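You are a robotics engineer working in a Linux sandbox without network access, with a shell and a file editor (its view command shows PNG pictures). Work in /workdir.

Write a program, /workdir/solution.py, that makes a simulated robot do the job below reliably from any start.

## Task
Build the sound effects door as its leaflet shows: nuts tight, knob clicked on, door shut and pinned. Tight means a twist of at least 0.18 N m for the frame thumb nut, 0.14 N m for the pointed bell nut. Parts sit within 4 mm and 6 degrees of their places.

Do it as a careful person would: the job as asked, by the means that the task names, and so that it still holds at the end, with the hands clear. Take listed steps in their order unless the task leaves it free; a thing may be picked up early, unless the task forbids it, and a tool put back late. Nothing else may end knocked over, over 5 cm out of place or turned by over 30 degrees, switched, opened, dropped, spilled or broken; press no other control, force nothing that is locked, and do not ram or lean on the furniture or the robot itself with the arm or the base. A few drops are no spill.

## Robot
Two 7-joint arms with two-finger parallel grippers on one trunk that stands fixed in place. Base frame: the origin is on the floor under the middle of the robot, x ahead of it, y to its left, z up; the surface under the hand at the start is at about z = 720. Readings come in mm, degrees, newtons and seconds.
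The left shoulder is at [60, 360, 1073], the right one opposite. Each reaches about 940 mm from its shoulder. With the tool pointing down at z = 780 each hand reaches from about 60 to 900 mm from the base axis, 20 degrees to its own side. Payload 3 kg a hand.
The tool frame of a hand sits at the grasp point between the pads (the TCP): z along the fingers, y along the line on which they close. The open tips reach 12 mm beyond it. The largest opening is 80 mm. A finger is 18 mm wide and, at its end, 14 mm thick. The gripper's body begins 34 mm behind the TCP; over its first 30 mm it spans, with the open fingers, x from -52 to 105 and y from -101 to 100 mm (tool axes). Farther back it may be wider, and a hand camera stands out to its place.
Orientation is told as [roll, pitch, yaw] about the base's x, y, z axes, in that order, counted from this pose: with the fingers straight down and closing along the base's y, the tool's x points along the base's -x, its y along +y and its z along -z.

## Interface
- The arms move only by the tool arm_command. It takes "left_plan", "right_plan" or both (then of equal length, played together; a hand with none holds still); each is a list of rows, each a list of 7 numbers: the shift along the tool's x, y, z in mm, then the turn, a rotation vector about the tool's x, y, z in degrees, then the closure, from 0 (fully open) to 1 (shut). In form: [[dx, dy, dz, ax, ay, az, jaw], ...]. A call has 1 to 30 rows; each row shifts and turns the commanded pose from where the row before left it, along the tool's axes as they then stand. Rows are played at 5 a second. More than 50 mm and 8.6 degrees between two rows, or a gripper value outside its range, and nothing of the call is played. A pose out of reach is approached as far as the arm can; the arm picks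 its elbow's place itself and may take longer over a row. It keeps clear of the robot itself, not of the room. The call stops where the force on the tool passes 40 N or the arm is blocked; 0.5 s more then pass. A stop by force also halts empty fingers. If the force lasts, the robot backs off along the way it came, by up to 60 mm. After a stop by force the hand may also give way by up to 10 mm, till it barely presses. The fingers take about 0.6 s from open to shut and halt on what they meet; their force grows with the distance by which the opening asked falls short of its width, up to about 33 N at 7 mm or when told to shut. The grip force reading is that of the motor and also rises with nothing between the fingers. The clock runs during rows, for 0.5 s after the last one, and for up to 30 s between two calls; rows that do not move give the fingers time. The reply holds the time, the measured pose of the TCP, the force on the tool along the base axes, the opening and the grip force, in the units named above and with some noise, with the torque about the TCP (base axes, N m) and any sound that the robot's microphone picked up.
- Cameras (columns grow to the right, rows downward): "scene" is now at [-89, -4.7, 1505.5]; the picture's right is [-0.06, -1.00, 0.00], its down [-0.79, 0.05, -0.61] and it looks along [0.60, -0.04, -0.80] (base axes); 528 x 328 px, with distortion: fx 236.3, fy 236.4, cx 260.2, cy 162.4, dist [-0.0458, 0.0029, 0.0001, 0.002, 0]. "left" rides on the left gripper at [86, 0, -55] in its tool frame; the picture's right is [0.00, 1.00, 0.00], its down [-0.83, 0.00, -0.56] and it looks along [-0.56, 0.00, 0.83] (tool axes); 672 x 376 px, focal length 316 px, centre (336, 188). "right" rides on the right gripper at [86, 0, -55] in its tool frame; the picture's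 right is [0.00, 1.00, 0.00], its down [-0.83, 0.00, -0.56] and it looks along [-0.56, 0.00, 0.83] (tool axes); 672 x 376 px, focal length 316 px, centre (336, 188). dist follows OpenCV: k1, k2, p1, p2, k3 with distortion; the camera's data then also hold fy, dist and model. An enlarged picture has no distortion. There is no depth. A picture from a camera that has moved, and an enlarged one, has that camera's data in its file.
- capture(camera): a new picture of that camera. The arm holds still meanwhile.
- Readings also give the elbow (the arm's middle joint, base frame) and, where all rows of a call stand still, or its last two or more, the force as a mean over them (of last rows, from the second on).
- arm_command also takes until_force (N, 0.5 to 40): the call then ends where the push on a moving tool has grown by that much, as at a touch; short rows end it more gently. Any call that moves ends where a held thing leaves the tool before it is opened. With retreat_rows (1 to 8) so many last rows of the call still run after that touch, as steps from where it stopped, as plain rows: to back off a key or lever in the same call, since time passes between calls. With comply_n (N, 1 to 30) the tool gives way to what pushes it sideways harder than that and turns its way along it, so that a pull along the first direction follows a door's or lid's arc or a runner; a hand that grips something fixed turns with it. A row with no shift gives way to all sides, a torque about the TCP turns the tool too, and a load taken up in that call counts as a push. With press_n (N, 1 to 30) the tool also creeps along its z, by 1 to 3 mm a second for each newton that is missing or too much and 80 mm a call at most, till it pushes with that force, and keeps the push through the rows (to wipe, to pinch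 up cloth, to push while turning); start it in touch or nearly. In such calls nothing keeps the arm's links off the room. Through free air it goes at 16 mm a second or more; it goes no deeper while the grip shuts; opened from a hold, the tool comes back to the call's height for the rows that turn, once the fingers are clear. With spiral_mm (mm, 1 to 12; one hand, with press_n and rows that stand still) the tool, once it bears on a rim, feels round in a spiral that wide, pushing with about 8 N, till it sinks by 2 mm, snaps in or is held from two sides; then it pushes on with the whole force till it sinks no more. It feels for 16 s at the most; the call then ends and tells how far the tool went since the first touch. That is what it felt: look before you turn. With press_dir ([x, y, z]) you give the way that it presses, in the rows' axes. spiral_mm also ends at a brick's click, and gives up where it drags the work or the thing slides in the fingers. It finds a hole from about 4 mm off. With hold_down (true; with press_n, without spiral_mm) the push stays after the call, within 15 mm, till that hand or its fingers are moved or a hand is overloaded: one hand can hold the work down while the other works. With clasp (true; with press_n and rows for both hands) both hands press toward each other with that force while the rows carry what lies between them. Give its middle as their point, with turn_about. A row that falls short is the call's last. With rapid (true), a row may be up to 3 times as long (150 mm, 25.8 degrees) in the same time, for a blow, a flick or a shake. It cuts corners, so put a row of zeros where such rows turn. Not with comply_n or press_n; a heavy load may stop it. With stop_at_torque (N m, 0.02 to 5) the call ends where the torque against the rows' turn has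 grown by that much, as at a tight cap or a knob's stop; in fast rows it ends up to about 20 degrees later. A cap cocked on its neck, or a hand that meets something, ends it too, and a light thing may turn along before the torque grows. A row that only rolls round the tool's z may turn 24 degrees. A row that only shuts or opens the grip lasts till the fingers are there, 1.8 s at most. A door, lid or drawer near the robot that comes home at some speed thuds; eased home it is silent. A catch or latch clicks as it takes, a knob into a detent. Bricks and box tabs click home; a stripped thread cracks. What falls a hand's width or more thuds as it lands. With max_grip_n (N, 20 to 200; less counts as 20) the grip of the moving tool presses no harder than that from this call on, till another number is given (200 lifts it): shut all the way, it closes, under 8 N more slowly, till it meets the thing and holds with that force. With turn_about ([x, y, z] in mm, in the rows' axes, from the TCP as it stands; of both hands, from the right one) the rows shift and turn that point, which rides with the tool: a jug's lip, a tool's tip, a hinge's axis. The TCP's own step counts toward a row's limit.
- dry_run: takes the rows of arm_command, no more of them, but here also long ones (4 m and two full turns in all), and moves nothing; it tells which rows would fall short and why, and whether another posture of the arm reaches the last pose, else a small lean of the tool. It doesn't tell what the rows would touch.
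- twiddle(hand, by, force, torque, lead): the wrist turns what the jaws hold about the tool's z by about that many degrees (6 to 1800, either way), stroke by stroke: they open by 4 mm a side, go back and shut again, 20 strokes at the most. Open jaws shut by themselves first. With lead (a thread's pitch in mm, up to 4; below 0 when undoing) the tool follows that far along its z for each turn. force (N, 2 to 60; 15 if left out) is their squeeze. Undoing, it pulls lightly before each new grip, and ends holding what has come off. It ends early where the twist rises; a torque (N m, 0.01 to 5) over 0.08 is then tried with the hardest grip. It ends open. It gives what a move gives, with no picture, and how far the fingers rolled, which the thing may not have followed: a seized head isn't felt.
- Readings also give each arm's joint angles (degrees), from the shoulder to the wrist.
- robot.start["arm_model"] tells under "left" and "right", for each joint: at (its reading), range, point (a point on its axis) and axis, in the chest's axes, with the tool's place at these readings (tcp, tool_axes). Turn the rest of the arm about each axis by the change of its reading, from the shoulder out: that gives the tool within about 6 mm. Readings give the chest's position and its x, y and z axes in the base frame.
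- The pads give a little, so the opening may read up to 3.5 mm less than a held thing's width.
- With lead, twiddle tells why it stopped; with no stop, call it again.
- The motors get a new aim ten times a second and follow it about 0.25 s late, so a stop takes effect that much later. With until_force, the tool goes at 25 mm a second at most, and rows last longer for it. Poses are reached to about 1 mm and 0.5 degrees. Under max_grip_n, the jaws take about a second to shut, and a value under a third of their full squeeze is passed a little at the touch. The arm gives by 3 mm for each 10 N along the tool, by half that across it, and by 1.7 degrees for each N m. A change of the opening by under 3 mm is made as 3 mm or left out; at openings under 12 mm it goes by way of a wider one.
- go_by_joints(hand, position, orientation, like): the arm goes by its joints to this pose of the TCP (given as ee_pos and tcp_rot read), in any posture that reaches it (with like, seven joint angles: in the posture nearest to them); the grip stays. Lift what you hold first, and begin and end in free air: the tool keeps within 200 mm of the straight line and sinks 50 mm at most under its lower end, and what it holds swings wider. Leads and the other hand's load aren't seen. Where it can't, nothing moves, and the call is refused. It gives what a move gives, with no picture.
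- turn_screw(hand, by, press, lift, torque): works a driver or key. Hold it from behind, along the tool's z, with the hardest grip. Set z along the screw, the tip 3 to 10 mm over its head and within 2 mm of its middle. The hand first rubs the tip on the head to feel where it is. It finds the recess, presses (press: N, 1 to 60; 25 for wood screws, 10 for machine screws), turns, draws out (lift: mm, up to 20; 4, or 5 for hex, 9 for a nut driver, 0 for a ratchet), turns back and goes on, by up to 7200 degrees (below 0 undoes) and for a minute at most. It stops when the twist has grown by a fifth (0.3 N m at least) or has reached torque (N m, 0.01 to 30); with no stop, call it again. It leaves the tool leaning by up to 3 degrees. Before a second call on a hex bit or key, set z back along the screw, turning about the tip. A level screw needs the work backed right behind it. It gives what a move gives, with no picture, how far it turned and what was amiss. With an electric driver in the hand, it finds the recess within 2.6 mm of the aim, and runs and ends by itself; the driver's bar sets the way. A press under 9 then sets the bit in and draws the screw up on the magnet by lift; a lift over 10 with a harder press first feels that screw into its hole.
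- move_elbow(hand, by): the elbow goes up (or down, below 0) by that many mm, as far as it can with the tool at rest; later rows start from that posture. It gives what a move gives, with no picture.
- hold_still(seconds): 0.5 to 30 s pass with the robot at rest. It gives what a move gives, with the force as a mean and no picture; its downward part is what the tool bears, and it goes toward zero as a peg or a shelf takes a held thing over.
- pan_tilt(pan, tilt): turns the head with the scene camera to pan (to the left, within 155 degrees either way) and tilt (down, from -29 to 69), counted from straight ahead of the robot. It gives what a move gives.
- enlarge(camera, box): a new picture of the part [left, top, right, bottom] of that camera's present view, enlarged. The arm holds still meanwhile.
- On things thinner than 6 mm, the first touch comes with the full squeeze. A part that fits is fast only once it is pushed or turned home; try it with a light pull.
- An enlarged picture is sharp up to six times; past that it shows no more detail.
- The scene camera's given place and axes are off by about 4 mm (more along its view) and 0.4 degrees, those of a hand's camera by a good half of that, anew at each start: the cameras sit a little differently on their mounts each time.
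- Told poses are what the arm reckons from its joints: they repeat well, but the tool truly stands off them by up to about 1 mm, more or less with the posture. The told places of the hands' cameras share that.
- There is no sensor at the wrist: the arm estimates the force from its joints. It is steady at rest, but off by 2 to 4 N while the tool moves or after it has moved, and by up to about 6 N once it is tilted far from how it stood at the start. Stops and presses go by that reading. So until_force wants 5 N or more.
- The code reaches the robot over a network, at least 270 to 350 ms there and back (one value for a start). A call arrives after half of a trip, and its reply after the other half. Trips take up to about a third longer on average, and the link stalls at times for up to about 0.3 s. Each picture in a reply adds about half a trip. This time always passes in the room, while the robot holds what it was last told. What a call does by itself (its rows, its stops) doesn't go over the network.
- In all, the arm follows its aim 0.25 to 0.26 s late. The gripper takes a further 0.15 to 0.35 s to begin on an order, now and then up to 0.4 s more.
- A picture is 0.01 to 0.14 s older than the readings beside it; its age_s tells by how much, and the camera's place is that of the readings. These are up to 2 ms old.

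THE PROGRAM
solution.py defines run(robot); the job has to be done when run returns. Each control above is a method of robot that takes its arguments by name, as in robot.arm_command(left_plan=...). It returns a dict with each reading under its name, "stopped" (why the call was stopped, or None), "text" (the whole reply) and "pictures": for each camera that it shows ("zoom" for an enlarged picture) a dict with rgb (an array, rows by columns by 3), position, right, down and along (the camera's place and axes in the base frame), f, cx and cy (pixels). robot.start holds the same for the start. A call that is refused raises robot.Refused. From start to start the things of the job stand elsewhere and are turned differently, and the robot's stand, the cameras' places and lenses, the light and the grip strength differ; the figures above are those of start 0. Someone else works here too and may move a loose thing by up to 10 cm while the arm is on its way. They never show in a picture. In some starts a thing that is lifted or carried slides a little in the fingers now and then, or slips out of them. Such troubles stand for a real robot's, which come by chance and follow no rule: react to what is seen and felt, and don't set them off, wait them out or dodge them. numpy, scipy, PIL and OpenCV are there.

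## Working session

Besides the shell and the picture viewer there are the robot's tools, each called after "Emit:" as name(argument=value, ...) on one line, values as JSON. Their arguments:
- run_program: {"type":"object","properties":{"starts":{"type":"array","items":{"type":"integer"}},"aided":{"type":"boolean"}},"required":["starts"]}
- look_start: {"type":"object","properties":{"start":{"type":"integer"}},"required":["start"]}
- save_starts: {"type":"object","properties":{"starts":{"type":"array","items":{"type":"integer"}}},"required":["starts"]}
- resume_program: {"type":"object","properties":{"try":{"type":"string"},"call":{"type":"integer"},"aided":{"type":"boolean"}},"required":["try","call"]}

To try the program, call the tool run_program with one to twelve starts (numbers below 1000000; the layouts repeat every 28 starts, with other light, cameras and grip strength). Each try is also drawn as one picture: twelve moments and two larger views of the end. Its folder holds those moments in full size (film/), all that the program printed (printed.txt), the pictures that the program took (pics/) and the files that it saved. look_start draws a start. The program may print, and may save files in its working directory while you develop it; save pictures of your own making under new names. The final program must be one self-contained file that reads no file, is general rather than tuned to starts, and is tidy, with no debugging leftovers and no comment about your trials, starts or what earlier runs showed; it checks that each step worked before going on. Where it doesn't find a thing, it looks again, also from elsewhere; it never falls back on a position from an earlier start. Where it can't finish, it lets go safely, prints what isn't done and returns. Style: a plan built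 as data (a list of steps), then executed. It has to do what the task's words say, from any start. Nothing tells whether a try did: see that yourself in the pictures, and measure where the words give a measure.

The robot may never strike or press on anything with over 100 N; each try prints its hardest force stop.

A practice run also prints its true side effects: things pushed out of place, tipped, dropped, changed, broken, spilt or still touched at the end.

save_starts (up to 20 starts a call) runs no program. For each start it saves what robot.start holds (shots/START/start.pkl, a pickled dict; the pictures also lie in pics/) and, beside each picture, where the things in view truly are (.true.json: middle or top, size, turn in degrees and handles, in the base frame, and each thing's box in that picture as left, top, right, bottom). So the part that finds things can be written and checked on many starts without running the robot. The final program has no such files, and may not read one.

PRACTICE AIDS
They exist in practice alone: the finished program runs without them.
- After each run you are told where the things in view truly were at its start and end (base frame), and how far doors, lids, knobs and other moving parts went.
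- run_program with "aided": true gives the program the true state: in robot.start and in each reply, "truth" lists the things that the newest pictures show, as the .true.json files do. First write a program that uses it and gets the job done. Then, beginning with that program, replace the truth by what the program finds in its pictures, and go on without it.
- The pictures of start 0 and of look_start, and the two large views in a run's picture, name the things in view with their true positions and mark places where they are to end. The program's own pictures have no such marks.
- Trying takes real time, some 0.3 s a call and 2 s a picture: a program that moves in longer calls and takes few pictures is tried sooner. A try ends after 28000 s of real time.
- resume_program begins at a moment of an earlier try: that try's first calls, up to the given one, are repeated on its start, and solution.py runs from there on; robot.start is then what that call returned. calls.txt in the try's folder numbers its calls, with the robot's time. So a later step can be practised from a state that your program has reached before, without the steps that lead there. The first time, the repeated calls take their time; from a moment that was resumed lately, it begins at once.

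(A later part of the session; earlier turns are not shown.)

```bash
cd /workdir && cat src/60_arm* src/70_cell* src/55_grips*
```

```text
# ---------------------------------------------------------------- moving an arm

OPEN_AIR = 300.0    # how high over the table a hand is clear of everything


class Trouble(Exception):
    """A step did not go as it should."""


def told_angles(tool):
    """A tool's roll, pitch and yaw as the robot counts them."""
    yaw = azimuth(-tool[:, 0])
    rest = turn(Z, -yaw) @ tool @ TOOL_DOWN
    return [float(angle) for angle in (azimuth((rest[1, 1], -rest[1, 2])), azimuth((rest[0, 0], -rest[2, 0])), yaw)]


class Arm(Kinematics):
    """One arm with its gripper and its camera."""

    def __init__(self, cell, side):
        super().__init__(side, cell.robot.start)
        self.cell, self.side = cell, side
        self.jaw, self.lens, self.vias = 0.0, LENS, []
        self.load, self.grip, self.in_hand = None, None, None
        parking = shift(330, 520 if side == "left" else -520, 1100) @ TOOL_DOWN
        postures, strains = self.postures(parking[None])
        self.parked = postures[0, np.argmin(strains[0])]

    def reading(self, name):
        return np.array(self.cell.readings[f"{self.side}_{name}"], float)

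    @property
    def pose(self):
        angles = Rotation.from_euler("xyz", self.reading("tcp_rot"), degrees=True)
        return frame(angles.as_matrix(), self.reading("ee_pos")) @ TOOL_DOWN

    @property
    def joints(self):
        return self.from_reading(self.reading("joint angles"))

    @property
    def opening(self):
        return float(self.reading("grip_width"))

    @property
    def other(self):
        return next(arm for arm in self.cell.arms if arm is not self)

    def solids(self, joints, loaded=True):
        """The solids of the arm, its hand and its load, each with its poses for many postures."""
        tools = self.tool(np.atleast_2d(joints))
        load = carry(tools @ self.in_hand, self.load.shape.solids) if self.load and loaded else []
        return hand_solids(tools, self.opening) + load + self.link_solids(joints)

    def berth(self, joints=None):
        """The arm's solids as the other arm must reckon with them: the robot keeps its links well apart."""
        joints = self.joints if joints is None else joints
        links = [(poses, half + BERTH, is_round) for poses, half, is_round in self.link_solids(joints)]
        return self.solids(joints) + links

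    def play(self, poses, **options):
        """Leads the tool through the poses, one a row, and returns the last reply."""
        steps = [twist(inv(a) @ b) for a, b in zip([self.pose] + list(poses), poses)]
        rows = [[*map(float, step), self.jaw] for step in steps]
        for first in range(0, len(rows), 30):
            reply = self.cell.call("arm_command", **{f"{self.side}_plan": rows[first:first + 30]}, **options)
            if reply["stopped"]:
                break
        return reply

    def line(self, goal, stride=20.0, rest=0, **options):
        """Moves the tool straight to the goal, by about stride mm a row."""
        start = self.pose
        step = twist(inv(start) @ goal)
        rows = int(np.ceil(max(np.linalg.norm(step[:3]) / stride, np.linalg.norm(step[3:]) / 5, 1)))
        poses = [start @ from_twist(step * (i + 1) / rows) for i in range(rows)]
        return self.play(poses + [goal] * rest, **options)

    def expect_free(self, reply):
        if reply["stopped"]:
            raise Trouble(f"the {self.side} arm was stopped: {reply['stopped']}")

    def glide(self, goal, stride=15.0):
        """Moves straight through free air, and stops at an unexpected touch."""
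        self.expect_free(self.line(goal, stride, until_force=12))

    def set_opening(self, opening, **options):
        jaw = float(np.clip(1 - opening / 80, 0, 1))
        if jaw != self.jaw or abs(opening - self.opening) > 3:
            self.jaw = jaw
            self.play([self.pose] * 2, **options)

    def way_out(self, joints, room, margin):
        """The nearest posture with enough room that a straight move reaches without coming closer to anything."""
        tool, here = self.tool(joints), room.clearance(self.solids(joints), margin)[0]
        slopes = [unit(heading(side) + rise * Z) for rise in (2, 0.5) for side in range(0, 360, 45)]
        directions = np.array([Z, -tool[:3, 2], *slopes])
        postures = np.tile(joints, (len(directions), 1))
        best, most = joints, here
        for length in range(12, 260, 12):
            if most >= margin or not len(directions):
                break
            goals = np.array([shift(length * direction) @ tool for direction in directions])
            postures, reached = self.solve(goals, postures, 6)
            clear = np.where(reached, room.clearance(self.solids(postures), margin), -np.inf)
            if clear.max() > most:
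                best, most = postures[clear.argmax()], clear.max()
            directions, postures = directions[clear > here - 1.5], postures[clear > here - 1.5]
        return best, most

    def passes(self, a, b, room, margin):
        way = np.linspace(a, b, int(np.abs(b - a).max() / 2) + 2)
        return all(room.clearance(self.solids(way[part]), margin).min() >= margin
                   for part in (slice(len(way) // 10, None, 5), slice(None)))

    def detour(self, start, end, room, margin):
        """The shortest clear chain of postures from start to end; a load should stay over the table."""
        between = start + np.clip(CHANCE.uniform(-0.6, 1.6, (90, 1)), 0, 1) * (end - start)
        tools = self.tool(between)
        tools[:, :3, 3] += CHANCE.uniform((-260, -140, -60), (40, 140, 280), (90, 3))
        vias, reached = self.solve(tools, between, 20, 0.2)
        vias = np.vstack([vias[reached & (self.strain(vias) < MOST_STRAIN)], self.parked, *self.vias[-12:]])
        nodes = np.vstack([start, end, vias[room.clearance(self.solids(vias), 50) >= margin + 3]])
        points, clear = self.tool(nodes)[:, :3, 3], set()
        places, tolls = np.c_[nodes, points / 4], 8 + 50 * (bool(self.load) and self.cell.table.margin(points) < 50)
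        lengths = np.linalg.norm(places[:, None] - places, axis=2) + np.reshape(tolls, (-1, 1)) + tolls
        for _ in range(250):
            nexts = dijkstra(lengths, indices=1, return_predecessors=True)[1]
            path = [0]
            while path[-1] not in (1, -9999):
                path.append(nexts[path[-1]])
            if path[-1] != 1:
                break
            for leg in sorted(set(zip(path, path[1:])) - clear):
                if not self.passes(*nodes[list(leg)], room, margin):
                    lengths[leg] = lengths[leg[::-1]] = np.inf
                    break
                clear.add(leg)
            else:
                self.vias += list(nodes[path[1:-1]])
                return list(nodes[path])
        return None

    def route(self, source, goal, room, tightness=(0.85, 0.7, 0.55, 0.45)):
        """Postures that lead from one to another without touching anything, or None."""
        (start, first), (end, last) = (self.way_out(joints, room, 36) for joints in (source, goal))
        for margin in np.multiply(tightness, min(first, last)):
            way = [start, end] if self.passes(start, end, room, margin) else self.detour(start, end, room, margin)
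            if way:
                return np.array([source, *way, goal])
        return None

    def travel(self, goal):
        """Takes the arm to a posture through free air."""
        room = self.cell.room(self.other.berth())
        if max(gap(self.pose, self.tool(goal))) > 2:
            legs = [self.route(self.joints, goal, room)]
            if legs[0] is None:
                legs = [self.route(self.joints, self.parked, room), self.route(self.parked, goal, room)]
            if any(leg is None for leg in legs):
                raise Trouble(f"the {self.side} arm finds no clear way")
            self.follow(np.vstack(legs))
        if np.abs(goal - self.joints).max() > 25:
            self.swing_elbow(goal, room)

    def follow(self, way):
        """Leads the tool as it goes with a chain of postures, easing in and out."""
        fine = np.vstack([np.linspace(a, b, 60) for a, b in zip(way, way[1:])])
        tools = self.tool(fine)
        steps = np.array([gap(a, b) for a, b in zip(tools, tools[1:])])
        cost = np.max([steps[:, 0] / 28, steps[:, 1] / 5.5, np.abs(np.diff(fine, axis=0)).max(axis=1) / 7], axis=0)
        along = np.r_[0, np.cumsum(cost)]
        share = np.linspace(0, 1, int(along[-1] * 1.05) + 3)[1:]
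        marks = along[-1] * (share - 0.4 * np.sin(2 * np.pi * share) / (2 * np.pi))
        postures = np.array([np.interp(marks, along, joint) for joint in fine.T]).T
        self.expect_free(self.play(list(self.tool(postures))))

    def swing_elbow(self, goal, room):
        """Changes from the posture that the robot has chosen to the planned one, as far as that is safe.

        The tool sways meanwhile, so below the open air this is done by small steps.
        """
        pose, chain = self.tool(goal), [self.joints]
        if height_over_table(self.solids(goal))[0] > OPEN_AIR:
            chain.append(goal)
        else:
            for left in range(int(np.abs(goal - chain[0]).max() / 22) + 1, 0, -1):
                chain += list(self.solve(pose[None], [chain[-1] + (goal - chain[-1]) / left], 20)[0])
            if not all(np.abs(b - a).max() < 45 and self.passes(a, b, room, 5) for a, b in zip(chain, chain[1:])):
                return
        for posture in chain[1:]:
            try:
                reply = self.cell.call("go_by_joints", hand=self.side, position=pose[:3, 3].tolist(),
                                       orientation=told_angles(pose), like=self.to_reading(posture).tolist())
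            except Trouble:
                return
            self.expect_free(reply)

    def waiting(self):
        """The posture in which the arm keeps out of the way; a load stays over the table."""
        if not self.load:
            return self.parked
        tools = np.array([shift(x, np.sign(self.shoulder[1]) * y, 1120) @ TOOL_DOWN
                          for y in (480, 380, 280) for x in (400, 500, 600)])
        postures, strains = self.postures(tools[[np.argmax(self.cell.table.margin(tools[:, :3, 3]) > 70)]])
        return postures[0, np.argmin(strains[0])]

    def park(self):
        posture = self.waiting()
        if gap(self.pose, self.tool(posture))[0] > 20:
            self.travel(posture)

    def capture(self):
        data = self.cell.call("capture", camera=self.side)["pictures"][self.side]
        self.cell.readings[f"{self.side}_tcp_rot"] = told_angles(told_pose(data) @ inv(LENS))
        eye = (self.pose @ self.lens)[:3, 3]
        blockers = [(at, *solid) for at, *solid in self.cell.robot_solids()
                    if distance_to(apply(inv(at), eye), *solid) > 20]
        return Picture(data, self.side, self.pose, self.lens, blockers)

    def rate(self, room, paths, openings):
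        """Postures for short paths of tool poses, and their costs (infinite if one won't do)."""
        count, length = paths.shape[:2]
        postures, costs = np.zeros((count, length, 7)), np.full(count, np.inf)
        openings = np.broadcast_to(openings, count)
        hands = hand_solids(paths.reshape(-1, 4, 4), np.repeat(openings, length))
        left = np.flatnonzero(height_over_table(hands).reshape(count, length).min(axis=1) > 1.2)
        if len(left):
            joints, strains = self.postures(paths[left, 0])
            postures[left, 0], costs[left] = joints[range(len(left)), strains.argmin(axis=1)], strains.min(axis=1)
        for k in range(1, length):
            left = np.flatnonzero(costs < MOST_STRAIN)
            if len(left):
                postures[left, k], reached = self.solve(paths[left, k], postures[left, k - 1], 18, 0.2)
                costs[left] = np.where(reached, np.maximum(costs[left], self.strain(postures[left, k])), np.inf)
        costs[costs >= MOST_STRAIN] = np.inf
        for k in range(length):
            left = np.flatnonzero(np.isfinite(costs))
            if len(left):
                links = room.clearance(self.link_solids(postures[left, k]), 60)
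                cramped = ((60 - links) / 40) ** 2 / 2 + np.maximum(20 - links, 0) / 8
                costs[left] += np.where(links > 10, cramped, np.inf)
        left = np.flatnonzero(np.isfinite(costs))
        if len(left):
            hand = swept_clearance(room, paths[left], openings[left])
            costs[left] += np.where(hand > 1.5, (np.maximum(12 - hand, 0) / 11) ** 3 + (25 - hand) / 200, np.inf)
        return postures, costs


def swept_clearance(room, paths, openings):
    """How close (25 at the most) a hand comes to anything on each of many paths that run straight from pose to pose."""
    corners, least = paths.swapaxes(0, 1), np.full(len(paths), 25.0)
    stages = [(tools, 25) for tools in corners]
    for a, b in zip(corners, corners[1:]):
        length = np.linalg.norm((b - a)[:, :3, 3], axis=1).max()
        stages += [(tools, 9) for tools in np.linspace(a, b, int(length / 12) + 2)[1:-1]]
    for tools, enough in stages:
        left = np.flatnonzero(least > 0)
        if len(left):
            clear = room.clearance(hand_solids(tools[left], openings[left]), enough, False)
            least[left] = np.where(clear < enough, np.minimum(least[left], clear), least[left])
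    return least


# ---------------------------------------------------------------- the robot and its table

PADS = shift(0, 0, PAD_MIDDLE)
SLIDE_IN_HAND = (0.7, 0.3, 0.7, 0.7, 1.5, 0.7)
LOOSE_ON_TABLE = (6, 6, 0.7, 0.1, 0.1, 5)
FREE = (5, 5, 5, 5, 5, 5)
NEAR, WIDE, WIDEST = (1.5, 1.2, 0.8, 0.8), (5, 2.5, 1.2, 0.8), (12, 8, 5, 2.5, 1.2, 0.8)
SLIDES = (2, -2, 4, -4, 6.5, -6.5, 9, -9, 13, -13, 20, -20)
STANCE_ERROR = (1.2, 1.2, 1.2, 0.12, 0.12, 0.12)
NEARLY_SHUT = 2


class Cell:
    """The robot, the things on its table and what is known of where they are."""

    def __init__(self, robot):
        self.robot, self.readings = robot, dict(robot.start)
        self.arms = [Arm(self, side) for side in ("left", "right")]
        self.table, self.scene_lens, self.pan = None, np.eye(4), robot.start["head pan, tilt"][0]
        self.done, self.ajar = [], NEARLY_SHUT
        self.things = {kind: Thing(kind, kind) for kind in SHAPES if kind != "thumb nut"}
        self.things.update({name: Thing(name, "thumb nut") for name in ("first nut", "second nut")})

    def __getitem__(self, name):
        return self.things[name]

    def call(self, control, **arguments):
        try:
            reply = getattr(self.robot, control)(**arguments)
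        except self.robot.Refused as refusal:
            raise Trouble(f"{control} was refused: {refusal}") from None
        self.readings.update(reply)
        reply["stopped"] = reply.get("stopped") or next((key for key in reply if "out of reach" in key), None)
        for arm in self.arms:
            if arm.load:
                self.move(arm.load, arm.pose @ arm.in_hand)
        return reply

    def nudge(self, moves, rows=1):
        """Shifts the aims of both hands at once."""
        plans = {f"{arm.side}_plan": [[*(move @ arm.pose[:3, :3] / rows).tolist(), 0, 0, 0, arm.jaw]] * rows
                 for arm, move in moves.items()}
        return self.call("arm_command", **plans)

    def known(self):
        return [thing for thing in self.things.values() if thing.pose is not None]

    def built(self):
        return [self["plinth"]] + [thing for thing in self.things.values() if thing.fitted_by]

    def companions(self, thing):
        """A thing, and what goes with it where someone moves it."""
        return {"plinth": self.built(), "door": [thing, self["door rest"]]}.get(thing.kind, [thing])

    def move(self, thing, pose):
        """Takes a thing to be at a pose, with all that is fitted to it."""
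        for other in self.built()[1:]:
            if other.fitted_by.host == thing.name:
                self.move(other, pose @ inv(thing.pose) @ other.pose)
        thing.pose = pose

    def loose(self):
        return [thing for thing in self.known() if not thing.fitted_by and not self.holder(thing)]

    def holder(self, thing):
        return next((arm for arm in self.arms if arm.load is thing), None)

    def room(self, solids=(), without=()):
        """The things that no hand holds, and further solids that are given with many poses."""
        points = [thing.points() for thing in self.known() if not self.holder(thing) and thing not in without]
        points += [self.table.clutter] if self.table else []
        return Room(np.vstack(points + [skin(every(solids), 16.0), [[0, 0, 0]]]))

    def robot_solids(self):
        return [solid for arm in self.arms for solid in single(arm.solids(arm.joints, loaded=False))]

    def zoom(self, camera, size, middle, half):
        """The data of an enlargement, whose box is kept within a picture of that size."""
        middle = np.clip(middle, half + 0.01, size - half - 0.01)
        return self.call("enlarge", camera=camera, box=np.r_[middle - half, middle + half].tolist())["pictures"]["zoom"]

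    def enlarge(self, picture, point, across):
        """An enlarged picture that is about so many mm high round a point, if the point is in view."""
        local = apply(inv(picture.eye), point)
        if local[2] < 20 or not picture.shows(picture.pixels(local)):
            return []
        half = picture.size / 2 / np.clip(picture.size[1] * local[2] / (picture.f * across), 1.5, 6)
        data = self.zoom(picture.camera, picture.size, picture.pixels(local) + 0.5, half)
        return [Picture(data, picture.camera, picture.stance, picture.lens, picture.blockers)]

    def park(self):
        for arm in sorted(self.arms, key=lambda arm: -abs(arm.pose[1, 3])):
            arm.park()

    def overview(self, aside=0):
        """One sharp picture of all the table within reach, pieced together from enlargements of the scene."""
        self.park()
        self.call("pan_tilt", pan=self.pan + aside, tilt=48)
        scene, tiles = self.robot.start["pictures"]["scene"], []
        size = np.array(scene["rgb"].shape[1::-1])
        half = size / 2 * scene["f"] / OVERVIEW_FOCUS
        for sight in map(np.array, itertools.product((0, -0.49, 0.49), (-0.12, 0.17, -0.41))):
            middle = sight * (1 + scene["dist"][0] * (sight @ sight)) * scene["f"] + (scene["cx"], scene["cy"])
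            tiles.append(self.zoom("scene", size, middle, half))
        return Picture(stitched(tiles), "scene", told_pose(tiles[0]), self.scene_lens, self.robot_solids())

    def pivot(self, thing):
        """The unknown pose of a fitted part's pivot on its host; after its step it is expected right on its seat."""
        step, to_host = thing.fitted_by, inv(self[thing.fitted_by.host].pose)
        pose, seat = (to_host @ whole @ shift(step.pivot) for whole in (thing.pose, step.seat(self)))
        if step not in self.done:
            return Unknown(pose, step.play)
        spin = azimuth((inv(seat) @ pose)[:2, 0])
        spin = spin if thing.kind in ROUND + ("door",) else 180 * round(spin / 180)
        return Unknown(seat @ turn(Z, spin), np.multiply(step.play, (1, 1, 0.25, 1, 1, 1)), pose)

    def chain(self, thing, chains, camera, doubt=1.0, slid=0):
        """The links of a thing's pose, with the freedoms that it has where it is."""
        if thing not in chains:
            arm, step = self.holder(thing), thing.fitted_by
            if arm:
                slide = np.multiply(SLIDE_IN_HAND, (doubt, 1, doubt, 1, doubt, 1))
                slide += 0 if camera == arm.side else STANCE_ERROR
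                chains[thing] = [arm.pose, Unknown(PADS @ turn(Y, slid), slide), inv(PADS) @ arm.in_hand]
            elif step:
                host = self.chain(self[step.host], chains, camera)
                chains[thing] = host + [self.pivot(thing), inv(shift(step.pivot))]
            elif thing.rest is None:
                chains[thing] = [Unknown(thing.pose @ shift(thing.centre), FREE), shift(-thing.centre)]
            else:
                chains[thing] = [Unknown(thing.spot(), LOOSE_ON_TABLE), thing.rest]
        return chains[thing]

    def attempt(self, pictures, things, reaches, slid=0):
        """One fit of things to pictures: the things' chains and the shares of their edges that were found."""
        camera, chains, errors = pictures[0].camera, {}, {id(pictures[0].stance): np.eye(4)}
        views = [(picture, [picture.stance, errors.setdefault(id(picture.stance), Unknown(np.eye(4), STANCE_ERROR)),
                            picture.lens], picture.blockers, []) for picture in pictures]
        items = [(thing.shape, self.chain(thing, chains, camera, reaches[0] / 1.5, slid)) for thing in things]
        others = [solid for thing in self.known() if thing not in things for solid in thing.solids()]
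        return chains, np.array(fit(views, items, others, reaches))

    def merit(self, chains, shares):
        """How well a fit explains its pictures; a slide in a hand has to earn its keep."""
        slides = [twist(inv(PADS) @ chain[1].pose) for thing, chain in chains.items() if self.holder(thing)]
        return shares.sum() - min(0.02 * np.abs(slides).sum(), 0.2)

    def measure(self, pictures, things, needed=None, least=0.5):
        """Fits things to pictures, in the terms of the first picture's stance.

        Returns the needed things that agree too little with the pictures; if there are any, nothing changes.
        """
        chains, shares = self.attempt(pictures, things, NEAR)
        wider = [(WIDE, 0, 0.97, shares.size), (WIDEST, 0, 0.6, shares.size)]
        wider += [(WIDE, slid, 0.8, 1) for slid in SLIDES if self.holder(things[0])]
        for reaches, slid, enough, count in wider:
            if shares[:count].min() < enough:
                other = self.attempt(pictures, things, reaches, slid)
                if self.merit(*other) > self.merit(chains, shares) + 0.02:
                    chains, shares = other
        unseen = [thing for thing, share in zip(things, shares) if share < least and thing in (needed or things)]
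        if not unseen:
            moved = list(things) + (self.built() if self["plinth"] in chains else [])
            for thing, chain in [(thing, self.chain(thing, chains, pictures[0].camera)) for thing in moved]:
                thing.pose = chain_pose(chain)
                if self.holder(thing):
                    self.holder(thing).in_hand = chain_pose(chain[1:])
        return unseen


# ---------------------------------------------------------------- ways to hold a part

NUT_LEAN = 6


class Grip:
    """A pose of the tool in a part's frame, with the openings on the part and clear of it."""

    def __init__(self, tool, width, cost):
        self.tool, self.width, self.opening, self.cost = tool, width, width + 9, cost
        self.tilt = angle_between(tool[:3, 2], -Z)
        self.fits = True    # whether the part may be fitted in this grip


def holds(point, closing, width, tilts, cost=0.0, untilted=-Z):
    """Pads round a point and closing along a line, with the tool tilted about that line (0 is from the top)."""
    found = []
    for tilt, side in itertools.product(tilts, (1, -1)):
        along, across = apply(turn(closing, tilt), untilted), side * closing
        pads = frame(np.array([np.cross(across, along), across, along]).T, point)
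        found.append(Grip(pads @ shift(0, 0, -PAD_MIDDLE), width, cost))
    return found


def tip_drop(tilt):
    """How far the fingertips' lowest corner lies under the middle of the pads."""
    return 8.5 * abs(np.cos(np.radians(tilt))) + 8.75 * abs(np.sin(np.radians(tilt)))


def upright_holds(width, tips, tilts=(0, 14, 25, 35, 45, 53)):
    """Holds on a round part that keep the fingertips so high over its foot; the last ones reach a little farther."""
    cases = [(0, tilt, tilt / 200) for tilt in tilts] + [(6.5, 45, 1.2)]
    return [grip for back, tilt, cost in cases
            for grip in holds((back, 0, tips + tip_drop(tilt)), Y, width, [tilt], cost)]


def nut_holds(width, tips):
    """A nut can still be turned by a tool that leans a little, if no upright one reaches it."""
    return upright_holds(width, tips) + holds((0, 0, tips + tip_drop(NUT_LEAN)), Y, width, [NUT_LEAN], 2.5)


def post_holds(x, y, width, middle):
    return (holds((x, y, 151), X, width, range(-120, 121, 15))
            + holds((x, y, middle), X, width, (70, 90, 110), 0.1)
            + holds((0, -1, -17), X, 20, (90, 105, 120, 135), 0.4))


def pin_holds():
    found = holds((0, 0, 42), Y, 13.7, (0, 10, 20), 0.1)
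    for tilt in (40, 50, 65, 90, 115, 130):
        found += holds((tip_drop(90 - tilt) - 4.8, 0, 35), Y, 13.7, [tilt])
    for tilt in (65, 90, 115):
        found += holds((tip_drop(90 - tilt) - 4.8, 0, 14), Y, 5.9, [tilt], 0.3)
    for tilt in (0, 20, -20, 40, -40):
        found += holds((tip_drop(tilt) - 4.8, 0, PIN_LENGTH / 2), Z, PIN_LENGTH, [tilt], 0.8, -X)
    return found


HOLDS = {
    "hinge post": post_holds(0, -1, 28, 75),
    "latch post": post_holds(-4.55, 1, 37, 45),
    "door": holds((0, 0, 146), Y, 12, (0, 15, 30, -15, -30)),
    "lintel": [grip for x in (36, -36, 52, -52, 87, -87) for tilt in (0, 20, -20)
               for grip in holds((x, 0, 3 + tip_drop(tilt)), Y, 28, [tilt], abs(x) / 300 + abs(tilt) / 200)],
    "thumb nut": nut_holds(25.5, 3.5),
    "bell nut": nut_holds(21.5, 3.0),
    "dome": upright_holds(50, 2.0),
    "knob": upright_holds(27, 9.0),
    "pin": pin_holds(),
}
SWING_HOLDS = [grip for x, z in ((0, 158), (25, 158), (0, 150))     # high ones keep the palm over the posts' studs
               for grip in holds((x, 0, z), Y, 12, (0, 15, 30, -15, -30))]


PINCHES = {  # where else a part can be pinched: the point, the line of closing and the width
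    "hinge post": [((0, 0, z), line, width) for z in (151, 75) for line, width in ((Y, 28), (unit(X - Y), 38.6))],
    "latch post": [(point, line, width) for z in (151, 45)
                   for point, line, width in (((-4.55, 1, z), X, 37), ((0, 0, z), Y, 28))],
    "door": [(KNUCKLE + (-1.5, 0, 5.5 + low), Z, 11) for low in (0, HINGE_SPACING)] + [(HASP_EYE - 3.5 * Z, Z, 7)],
    "lintel": [((x, 0, 9), line, width) for x in (36, -36, 87, -87) for line, width in ((Y, 28), (Z, LINTEL_HEIGHT))],
    "thumb nut": [((0, 0, 9.6), Y, 25.5), ((0, 0, 7.5), Z, 15)],
    "bell nut": [((0, 0, 8), Y, 21.5), ((0, 0, 11.75), Z, 23.5)],
    "dome": [((0, 0, 4), Y, 50)],
    "knob": [((0, 0, 18), Y, 27), ((0, 0, 13.25), Z, 26.5)],
    "pin": [((0, 0, 33), Y, 13.7)],
}


def fallen_holds(kind):
    """Holds from above for each way in which a part can come to lie, with the fingertips clear of the table."""
    found = []
    for rest, (point, line, width) in itertools.product(RESTS[kind], PINCHES[kind]):
        slope = abs(rest[2, :3] @ line)
        if slope < 0.4 and rest is not LAID_OUT[kind]:
            up = unit(np.cross(np.cross(line, rest[2, :3]), line))
            depth = apply(rest, point)[2] - 2.5 - slope * (width / 2 + 19)
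            for tilt in (0, 22, -22, 45, -45):
                pads = point + max(tip_drop(tilt) - depth, -2) * up
                found += holds(pads, line, width, [tilt], 1 + abs(tilt) / 200, -up)
    if kind == "door":
        found += holds((0, 0, 11), Y, 12, (180, 150, 210), 1) + holds((-42, 0, 70), Y, 12, (-90, -120, -60), 1)
    for grip in found:
        grip.fits = False
    return found


def hands_of(grips, spin=np.eye(4), back=0.0, closed=False):
    tools = spin @ np.array([grip.tool for grip in grips]) @ shift(0, 0, -back)
    return hand_solids(tools, [grip.width if closed else grip.opening for grip in grips])


@functools.cache
def grips_for(kind):
    """All grips on a kind of part in which only the pads touch it; those that bring it up to the camera cost more."""
    grips, room = HOLDS[kind] + fallen_holds(kind), Room(skin(SHAPES[kind].solids, 2.5))
    for grip in grips:
        grip.cost += 2 * (room.tree.query((grip.tool @ LENS)[:3, 3])[0] < 25)
    return [grip for grip, clear in zip(grips, room.clearance(hands_of(grips), table=False)) if clear > 2.5]


@functools.cache
def partners(kind, first):
    """The grips in which a second hand can take a part from the first, with the part's spin between them."""
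    stages = (40, False), (0, False), (0, True)
    room = Room(skin([solid for stage in stages for solid in single(hands_of([first], np.eye(4), *stage))], 4.0))
    found = {}
    for spin in [turn(Z, angle) for angle in ((180, 90, 0) if kind in ROUND else (0,))]:
        clear = np.array([room.clearance(hands_of(grips_for(kind), spin, *stage), 8, False) for stage in stages]).T
        found |= {grip: spin for grip, free in zip(grips_for(kind), clear) if np.all(free > (4, 3.5, 1.9))}
    return found
```

```bash
cd /workdir && cat src/75_choice*
```

```text
# ---------------------------------------------------------------- choosing hands, grips and viewpoints

STAND_OFF, LIFT, HOVER, SWEEP = 75.0, 55.0, 9.0, 80.0
HAND_OVER_COST, FAIR_VIEW, GOOD_ENOUGH = 1.0, 2.4, 3.0


@dataclass(eq=False)
class Stand:
    """An arm with a grip at a part, whose axes are counted anew by a symmetry."""
    arm: Arm
    grip: Grip
    symmetry: np.ndarray = None
    postures: np.ndarray = None
    cost: float = 0.0
    backing: np.ndarray = None      # the other arm's postures if it has to take the push


@dataclass
class Way:
    """The stands in which a part is held in turn, and the meetings at which it changes hands."""
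    stands: list
    meetings: list
    cost: float


def stands(cell, part, grips, path, backings=None):
    """For each arm and grip the best stand on a path of tool poses, a function of the tool's pose in the part."""
    helpers = {arm: backings(arm.other) if backings else [(None, 0)] for arm in cell.arms}
    found = []
    for offset in (0, 10, 20) if part.kind in ROUND else (0,):
        cases = list(itertools.product(grips, part.symmetries @ turn(Z, offset)))
        paths = np.array([path(symmetry @ grip.tool) for grip, symmetry in cases])
        for arm, backing, extra in [(arm, *helper) for arm in cell.arms for helper in helpers[arm]]:
            helper = arm.other.berth(backing) if backings else arm.other.solids(arm.other.parked, loaded=False)
            postures, costs = arm.rate(cell.room(helper, without=[part]), paths, [grip.opening for grip, _ in cases])
            found += [Stand(arm, *cases[i], postures[i], costs[i] + cases[i][0].cost / 2 + extra, backing)
                      for i in np.flatnonzero(np.isfinite(costs))]
        if cheapest(found) < 1:
            break
    return list({(stand.arm, stand.grip): stand for stand in sorted(found, key=lambda stand: -stand.cost)}.values())


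def cheapest(found):
    return min((stand.cost for stand in found), default=np.inf)


def picks(cell, part, pose, grips=None):
    return stands(cell, part, grips or grips_for(part.kind),
                  lambda tool: [pose @ tool @ shift(0, 0, -STAND_OFF), pose @ tool, shift(0, 0, LIFT) @ pose @ tool])


def placings(cell, step):
    part, seat = cell[step.part], step.seat(cell)
    lead_in, home = step.standing_off(cell) @ seat @ shift(0, 0, step.depth + HOVER), seat @ shift(0, 0, step.drop)
    grips = [grip for grip in grips_for(part.kind)
             if grip.fits and grip.tilt < step.tilt + 1 and abs(grip.tool[2, 1]) < 0.5]
    backings = functools.partial(fingertip_backings, cell, seat @ shift(0, 0, -step.backed)) if step.backed else None
    return stands(cell, part, grips, lambda tool: [lead_in @ tool, home @ tool, home @ tool @ shift(0, 0, -STAND_OFF)],
                  backings)


def fingertip_backings(cell, point, arm):
    """A few pairs of postures, standing off and close, in which shut fingertips take a push along a pose's -z."""
    tips, push = shut_fingers(), -point[:3, 2]
    paths, costs = [], []
    for aside, down, roll in itertools.product(range(-60, 61, 12), range(0, 61, 12), range(0, 360, 20)):
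        along = -apply(turn(Z, aside), push) * np.cos(np.radians(down)) - Z * np.sin(np.radians(down))
        turned = align(Z, along) @ turn(Z, roll)
        depths = apply(turned, tips) @ push
        nearest = apply(turned, tips[depths < depths.min() + 0.5].mean(axis=0))
        if angle_between(along, -push) < 62 and abs(turned[2, 1]) < 0.6:
            paths.append([shift(point[:3, 3] + away * push - nearest) @ turned for away in (40, 10)])
            costs.append(angle_between(along, -push) / 150)
    postures, rated = arm.rate(cell.room(), np.array(paths), 0)
    return [(postures[i], rated[i] + costs[i]) for i in np.argsort(rated + costs)[:7:3] if np.isfinite(rated[i])]


def swings(cell, ajar):
    """The stands in which a hand can take the door by its top and swing it shut from this angle."""
    door, arc = cell["door"], [door_seat(cell, angle) for angle in np.linspace(ajar, NEARLY_SHUT, int(ajar / 5) + 2)]
    if cell.room(without=cell.built()).clearance(carry(np.array(arc), door.shape.solids), 5).min() < 5:
        return []
    with supposing(cell):
        cell["knob"].pose = None
        return stands(cell, door, SWING_HOLDS, lambda tool: [arc[0] @ tool @ shift(0, 0, -STAND_OFF)]
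                      + [pose @ tool for pose in arc] + [arc[-1] @ tool @ shift(0, 0, -STAND_OFF)])


def meeting(cell, part, giver, taker):
    """Postures in which one stand can hand a part to another, or None."""
    spin = partners(part.kind, giver.grip)[taker.grip]
    tools = {giver.arm: giver.grip.tool, taker.arm: spin @ taker.grip.tool}
    middle = np.mean([tool[:3, 3] for tool in tools.values()], axis=0)
    turns = Rotation.random(1500, random_state=0).as_matrix()
    inward = {arm: unit([0.4, -np.sign(arm.shoulder[1]), -0.8]) for arm in tools}
    awkward = sum(angle_between(turns @ tool[:3, 2], inward[arm]) ** 2 for arm, tool in tools.items())
    turned = np.array([frame(rotation) @ shift(-middle) for rotation in turns[np.argsort(awkward)[:40]]])
    room = cell.room(without=[part])
    places = np.array([(x, y, z) for z in (890, 970, 1070) for x in (430, 520) for y in (0, 130, -130)])
    for place in places[np.argsort(cell.table.margin(places) < 70, kind="stable")]:
        poses = shift(place) @ turned
        poses = poses[room.clearance(carry(poses, part.shape.solids), 40) >= 40]
        if not len(poses):
            continue
        rated = [arm.rate(room, np.stack([poses @ tool @ shift(0, 0, -STAND_OFF), poses @ tool], axis=1), 60)
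                 for arm, tool in tools.items()]
        costs = rated[0][1] + rated[1][1]
        for i in np.argsort(costs)[:4]:
            if costs[i] < 1.5 and arms_apart(giver.arm, rated[0][0][i], rated[1][0][i]):
                return rated[0][0][i], rated[1][0][i], spin
    return None


def arms_apart(arm, postures, others):
    """Whether each arm's links keep well clear of the whole other arm."""
    for one, own, theirs in ((arm, postures, others), (arm.other, others, postures)):
        room = Room(skin(every(one.solids(own, loaded=False)), 25.0))
        if room.clearance(one.other.link_solids(theirs), 40).min() < 40:
            return False
    return True


def best_way(cell, part, starts, ends):
    """The cheapest way from one of the starts to one of the ends, with up to two changes of hands."""
    ways = [Way([start, end], [], start.cost + end.cost) for start in starts for end in ends
            if start.arm is end.arm and start.grip is end.grip]
    best = min(ways, key=lambda way: way.cost, default=Way([], [], np.inf))
    chains = []
    for start, end in itertools.product(starts, ends):
        cost = start.cost + end.cost + HAND_OVER_COST
        if cost < best.cost and start.arm is not end.arm and end.grip in partners(part.kind, start.grip):
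            chains.append(Way([start, end], [], cost))
        if cost + HAND_OVER_COST < best.cost and start.arm is end.arm:
            between = [grip for grip in partners(part.kind, start.grip) if grip in partners(part.kind, end.grip)]
            chains += [Way([start, Stand(start.arm.other, grip), end], [], cost + HAND_OVER_COST + grip.cost)
                       for grip in between if end.grip in partners(part.kind, grip)]
    for way in sorted(chains, key=lambda way: way.cost)[:5]:
        way.meetings = [meeting(cell, part, *pair) for pair in zip(way.stands, way.stands[1:])]
        if all(way.meetings):
            return way
    return best


def first_stands(cell, part):
    arm = cell.holder(part)
    return [Stand(arm, arm.grip)] if arm else picks(cell, part, part.pose)


def way_to_fit(cell, step):
    part = cell[step.part]
    return best_way(cell, part, first_stands(cell, part), placings(cell, step))


@contextlib.contextmanager
def supposing(cell):
    """Whatever is supposed of the things meanwhile is forgotten afterwards."""
    kept = [(thing, thing.pose, thing.rest, thing.fitted_by) for thing in cell.things.values()]
    try:
        yield
    finally:
        for thing, *state in kept:
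            thing.pose, thing.rest, thing.fitted_by = state


@contextlib.contextmanager
def foreseeing(cell, step):
    """The table as it will be when this step's turn has come."""
    with supposing(cell):
        for earlier in PLAN[len(cell.done):PLAN.index(step)]:
            cell.move(cell[earlier.part], earlier.seat(cell))
            cell[earlier.part].fitted_by = earlier
        yield


def choose_ajar(cell):
    """Sets how far the door is to stand open while two hands squeeze the knob on."""
    costs = {}
    for cell.ajar in (NEARLY_SHUT, 30, 55, 80, 105):
        costs[cell.ajar] = 0
        for step in [step for step in PLAN if step.part in ("door", "knob")][:2 if cell.ajar == NEARLY_SHUT else 3]:
            with foreseeing(cell, step):
                found = placings(cell, step) if step.drive else swings(cell, cell.ajar)
            costs[cell.ajar] += cheapest(found)
        if costs[cell.ajar] < GOOD_ENOUGH:
            break
    cell.ajar = min(costs, key=costs.get)


def free_spots(cell, part, rest):
    """Spots of the bare table on which a part could rest so, the roomiest and handiest first."""
    yaws = [0] if part.kind in ROUND and abs(rest[2, 2]) > 0.9 else range(0, 360, 30)
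    spots = np.array([on_table(x, y, yaw) for x in range(340, 810, 25) for y in range(-550, 551, 25) for yaw in yaws])
    points = apply_each(spots @ rest, part.skin[::max(1, len(part.skin) // 40)])
    others = np.vstack([thing.points()[::3] for thing in cell.known() if thing is not part] + [cell.table.clutter])
    room = cKDTree(others[:, :2]).query(points[..., :2], distance_upper_bound=70)[0].min(axis=1)
    to_plinth = np.linalg.norm(spots[:, :2, 3] - cell["plinth"].pose[:2, 3], axis=1)
    costs = (np.maximum(70 - room, 0) / 30 + np.maximum(230 - to_plinth, 0) / 60
             + np.hypot(spots[:, 0, 3] - 480, spots[:, 1, 3] / 2) / 150)
    margins = cell.table.margin(points).min(axis=1)
    costs += np.maximum(110 - margins, 0) / 50 + np.random.default_rng(0).uniform(0, 0.6, len(costs))
    usable = np.flatnonzero((room > (22 if part.kind in ROUND else 14)) & (margins > 40))
    return spots[usable[np.argsort(costs[usable])]]


def better_spots(cell, part):
    """Spots and rests for a part: lying as usual, or else as it has fallen."""
    usual = RESTS[part.kind][0]
    yield from ((spot, usual) for spot in free_spots(cell, part, usual)[:24])
    for rest in RESTS[part.kind][1:]:
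        if abs(rest[2, 2] - part.rest[2, 2]) < 0.2:
            yield from ((spot, rest) for spot in free_spots(cell, part, rest)[:8])


def way_to_better_spot(cell, step, cost_as_it_lies=np.inf):
    """A way to a spot from which the part can be fitted better when its turn has come, that spot and the rest on it."""
    part = cell[step.part]
    starts = first_stands(cell, part)
    with foreseeing(cell, step):
        ends = placings(cell, step)
    best, least = None, 2 * cost_as_it_lies
    for spot, rest in better_spots(cell, part):
        if least <= cheapest(starts) + 2 * cheapest(ends) + 1.5:
            break
        with foreseeing(cell, step):
            later = best_way(cell, part, picks(cell, part, spot @ rest), ends).cost
        if 2 * later < least:
            way = best_way(cell, part, starts, picks(cell, part, spot @ rest))
            if way.cost + 2 * later < least:
                best, least = (way, spot, rest), way.cost + 2 * later
    return best


def sweep_paths(cell, part, room, outward):
    """Paths of shut fingertips that come down behind a part and push it over free ground, with their costs."""
    points, middle = part.points(), part.middle()
    low, high = points[:, 2].min(), points[:, 2].max() + 4
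    leans = itertools.product((5, 25, 40, 55), (0, 25, -25, 50, -50), (0, 90, 180, 270))
    turns = [turn(Z, outward + aside) @ turn(Y, -tilt) @ TOOL_DOWN @ turn(Z, roll) for tilt, aside, roll in leans]
    tools = np.array([shift(*middle[:2], low + 4 - apply(turned, shut_fingers())[:, 2].min()) @ turned
                      for turned in turns])
    tools = tools[TABLE_Z + height_over_table(carry(tools, PALM_SOLIDS)) > min(high, low + 12)]
    hand = skin(single(hand_solids(np.eye(4)[None], 0)), 4.0)
    for push in (heading(side) for side in CHANCE.uniform(0, 30) + np.arange(0, 360, 30)):
        slides = np.array([shift(length * push + 3 * Z) @ part.pose for length in np.linspace(0, SWEEP, 8)[1:]])
        goal, moves = middle + SWEEP * push, (LIFT * Z, 0 * Z, SWEEP * push, (SWEEP - 8) * push + LIFT * Z)
        if room.clearance(carry(slides, part.shape.solids), 3, False).min() < 2 or cell.table.margin(goal) < 60:
            continue
        cost = np.hypot(goal[0] - 480, goal[1] / 2) / 40 - min(room.tree.query(goal)[0], 120) / 30
        for tool, touching in zip(tools, apply_each(tools, hand)):
            touching, across = touching[touching[:, 2] < high], np.cross(Z, push)
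            ahead = points[np.abs((points - middle) @ across) < np.abs((touching - middle) @ across).max() + 5]
            behind = shift(((ahead @ push).min() - (touching @ push).max() - 6) * push) @ tool
            yield [shift(move) @ behind for move in moves], cost + np.linalg.norm(behind[:2, 3] - middle[:2]) / 50


def best_sweep(cell, part):
    """The arm that can best push a part to where it may be gripped, and its postures; or None."""
    cases = []
    for arm in cell.arms:
        room = cell.room(arm.other.berth(arm.other.parked), without=[part])
        found = list(sweep_paths(cell, part, room, azimuth(part.middle() - arm.shoulder)))
        if found:
            postures, rated = arm.rate(room, np.array([path for path, _ in found]), 0)
            rated += [cost for _, cost in found]
            cases += [(-rated[i], arm, postures[i]) for i in np.flatnonzero(np.isfinite(rated))]
    return best_first(cases)[0][1:] if cases else None


def aim(target, side, elevation, distance):
    """The pose of a camera that looks at a target from a side."""
    along = -heading(side) * np.cos(np.radians(elevation)) - Z * np.sin(np.radians(elevation))
    right = heading(side + 90)
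    return frame(np.array([right, np.cross(along, right), along]).T, target - distance * along)


def viewpoint(cell, arm, eyes, costs, keep_off):
    """The best posture that the arm can get to for one of the camera poses, turned any way about its view; its cost."""
    order = np.argsort(costs)
    order = order[np.isfinite(np.take(costs, order))]
    room, rolls = cell.room(keep_off), [turn(Z, roll) @ inv(LENS) for roll in range(0, 360, 45)]
    best, least, blocked = None, np.inf, 0
    for first in range(0, len(order), 12):
        if costs[order[first]] + 0.4 > least or blocked > 6:
            break
        batch = np.repeat(order[first:first + 12], len(rolls))
        tools = np.array([eyes[i] @ rolls[k % len(rolls)] for k, i in enumerate(batch)])
        roomy = np.flatnonzero(room.clearance(hand_solids(tools, 80), 35) >= 35)
        if len(roomy):
            postures, rated = arm.rate(room, tools[roomy, None], 80)
            rated += np.take(costs, batch[roomy]) + np.abs(postures[:, 0] - arm.joints).max(axis=1) / 400
            for i in np.argsort(rated)[:3]:
                if rated[i] < least:
                    if arm.route(arm.parked, postures[i, 0], room, [0.8]) is None:
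                        blocked += 1
                    else:
                        best, least = postures[i, 0], rated[i]
    return best, least


def watch_posts(cell, step, stand):
    """Postures from which the other hand sees a hovering part, so that two sides are seen in all, and their cost."""
    worker, part, groups = stand.arm, cell[step.part], []
    with supposing(cell):
        hovering = part.pose = step.seat(cell) @ shift(0, 0, step.depth + HOVER) @ stand.symmetry
        for mark in apply(hovering, step.marks):
            for points in (part.points(), np.vstack([thing.points() for thing in cell.built()])):
                distances = np.linalg.norm(points - mark, axis=1)
                groups.append(CHANCE.choice(points[distances < distances.min() + 25], 80))
        solids = [solid for thing in cell.known() for solid in thing.solids()]
    tool, points = hovering @ stand.grip.tool, np.vstack(groups)
    solids += single(hand_solids(tool[None], stand.grip.width) + worker.link_solids(stand.postures[1]))
    carried = carry(worker.tool(stand.postures[:2]) @ inv(stand.grip.tool), part.shape.solids)
    keep_off = worker.berth(stand.postures) + carried
    middle = points.mean(axis=0)

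    def shown(eye):
        local = apply(inv(eye), points)
        in_view = np.all(np.abs(local[:, :2]) < HAND_VIEW * local[:, 2:], axis=1)
        seen = in_view & ~hidden(points, eye[:3, 3], solids, -0.8)
        return seen.reshape(len(groups), -1).mean(axis=1).min()

    eyes = [aim(middle, side, elevation, distance) for side in CHANCE.uniform(0, 20) + np.arange(0, 360, 20)
            for elevation in (12, 25, 40, 55) for distance in (230, 320)]
    costs = np.array([4 * max(0.45 - share, 0) if share > 0.08 else np.inf for share in map(shown, eyes)])
    costs += [np.linalg.norm(eye[:3, 3] - middle) / 300 for eye in eyes]
    sights, postures, total = [tool @ LENS] if shown(tool @ LENS) > 0.15 else [], [], []
    while len(sights) < 2:
        alike = [sum(2 * (unit(middle - sight[:3, 3]) @ eye[:3, 2]) ** 4 for sight in sights) for eye in eyes]
        posture, cost = viewpoint(cell, worker.other, eyes, costs + alike, keep_off)
        if posture is None:
            return [], np.inf
        postures.append(posture)
        total.append(cost)
        sights.append(worker.other.tool(posture) @ LENS)
    return postures, max(total)


def watched_way(cell, step):
    """The best way to fit a part for which the other hand can watch, and that hand's postures."""
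    part = cell[step.part]
    starts, ends, best, least = first_stands(cell, part), placings(cell, step), (None, None), np.inf
    for _ in range(5):
        way = best_way(cell, part, starts, ends)
        if way.cost + FAIR_VIEW >= least:
            break
        end = way.stands[-1]
        posts, cost = watch_posts(cell, step, end)
        if way.cost + cost < least:
            best, least = (way, posts), way.cost + cost
        ends.remove(end)
        for other in ends:
            other.cost += np.clip(cost - FAIR_VIEW, 0, 2) / 2 * (other.arm is end.arm)
    return best
```

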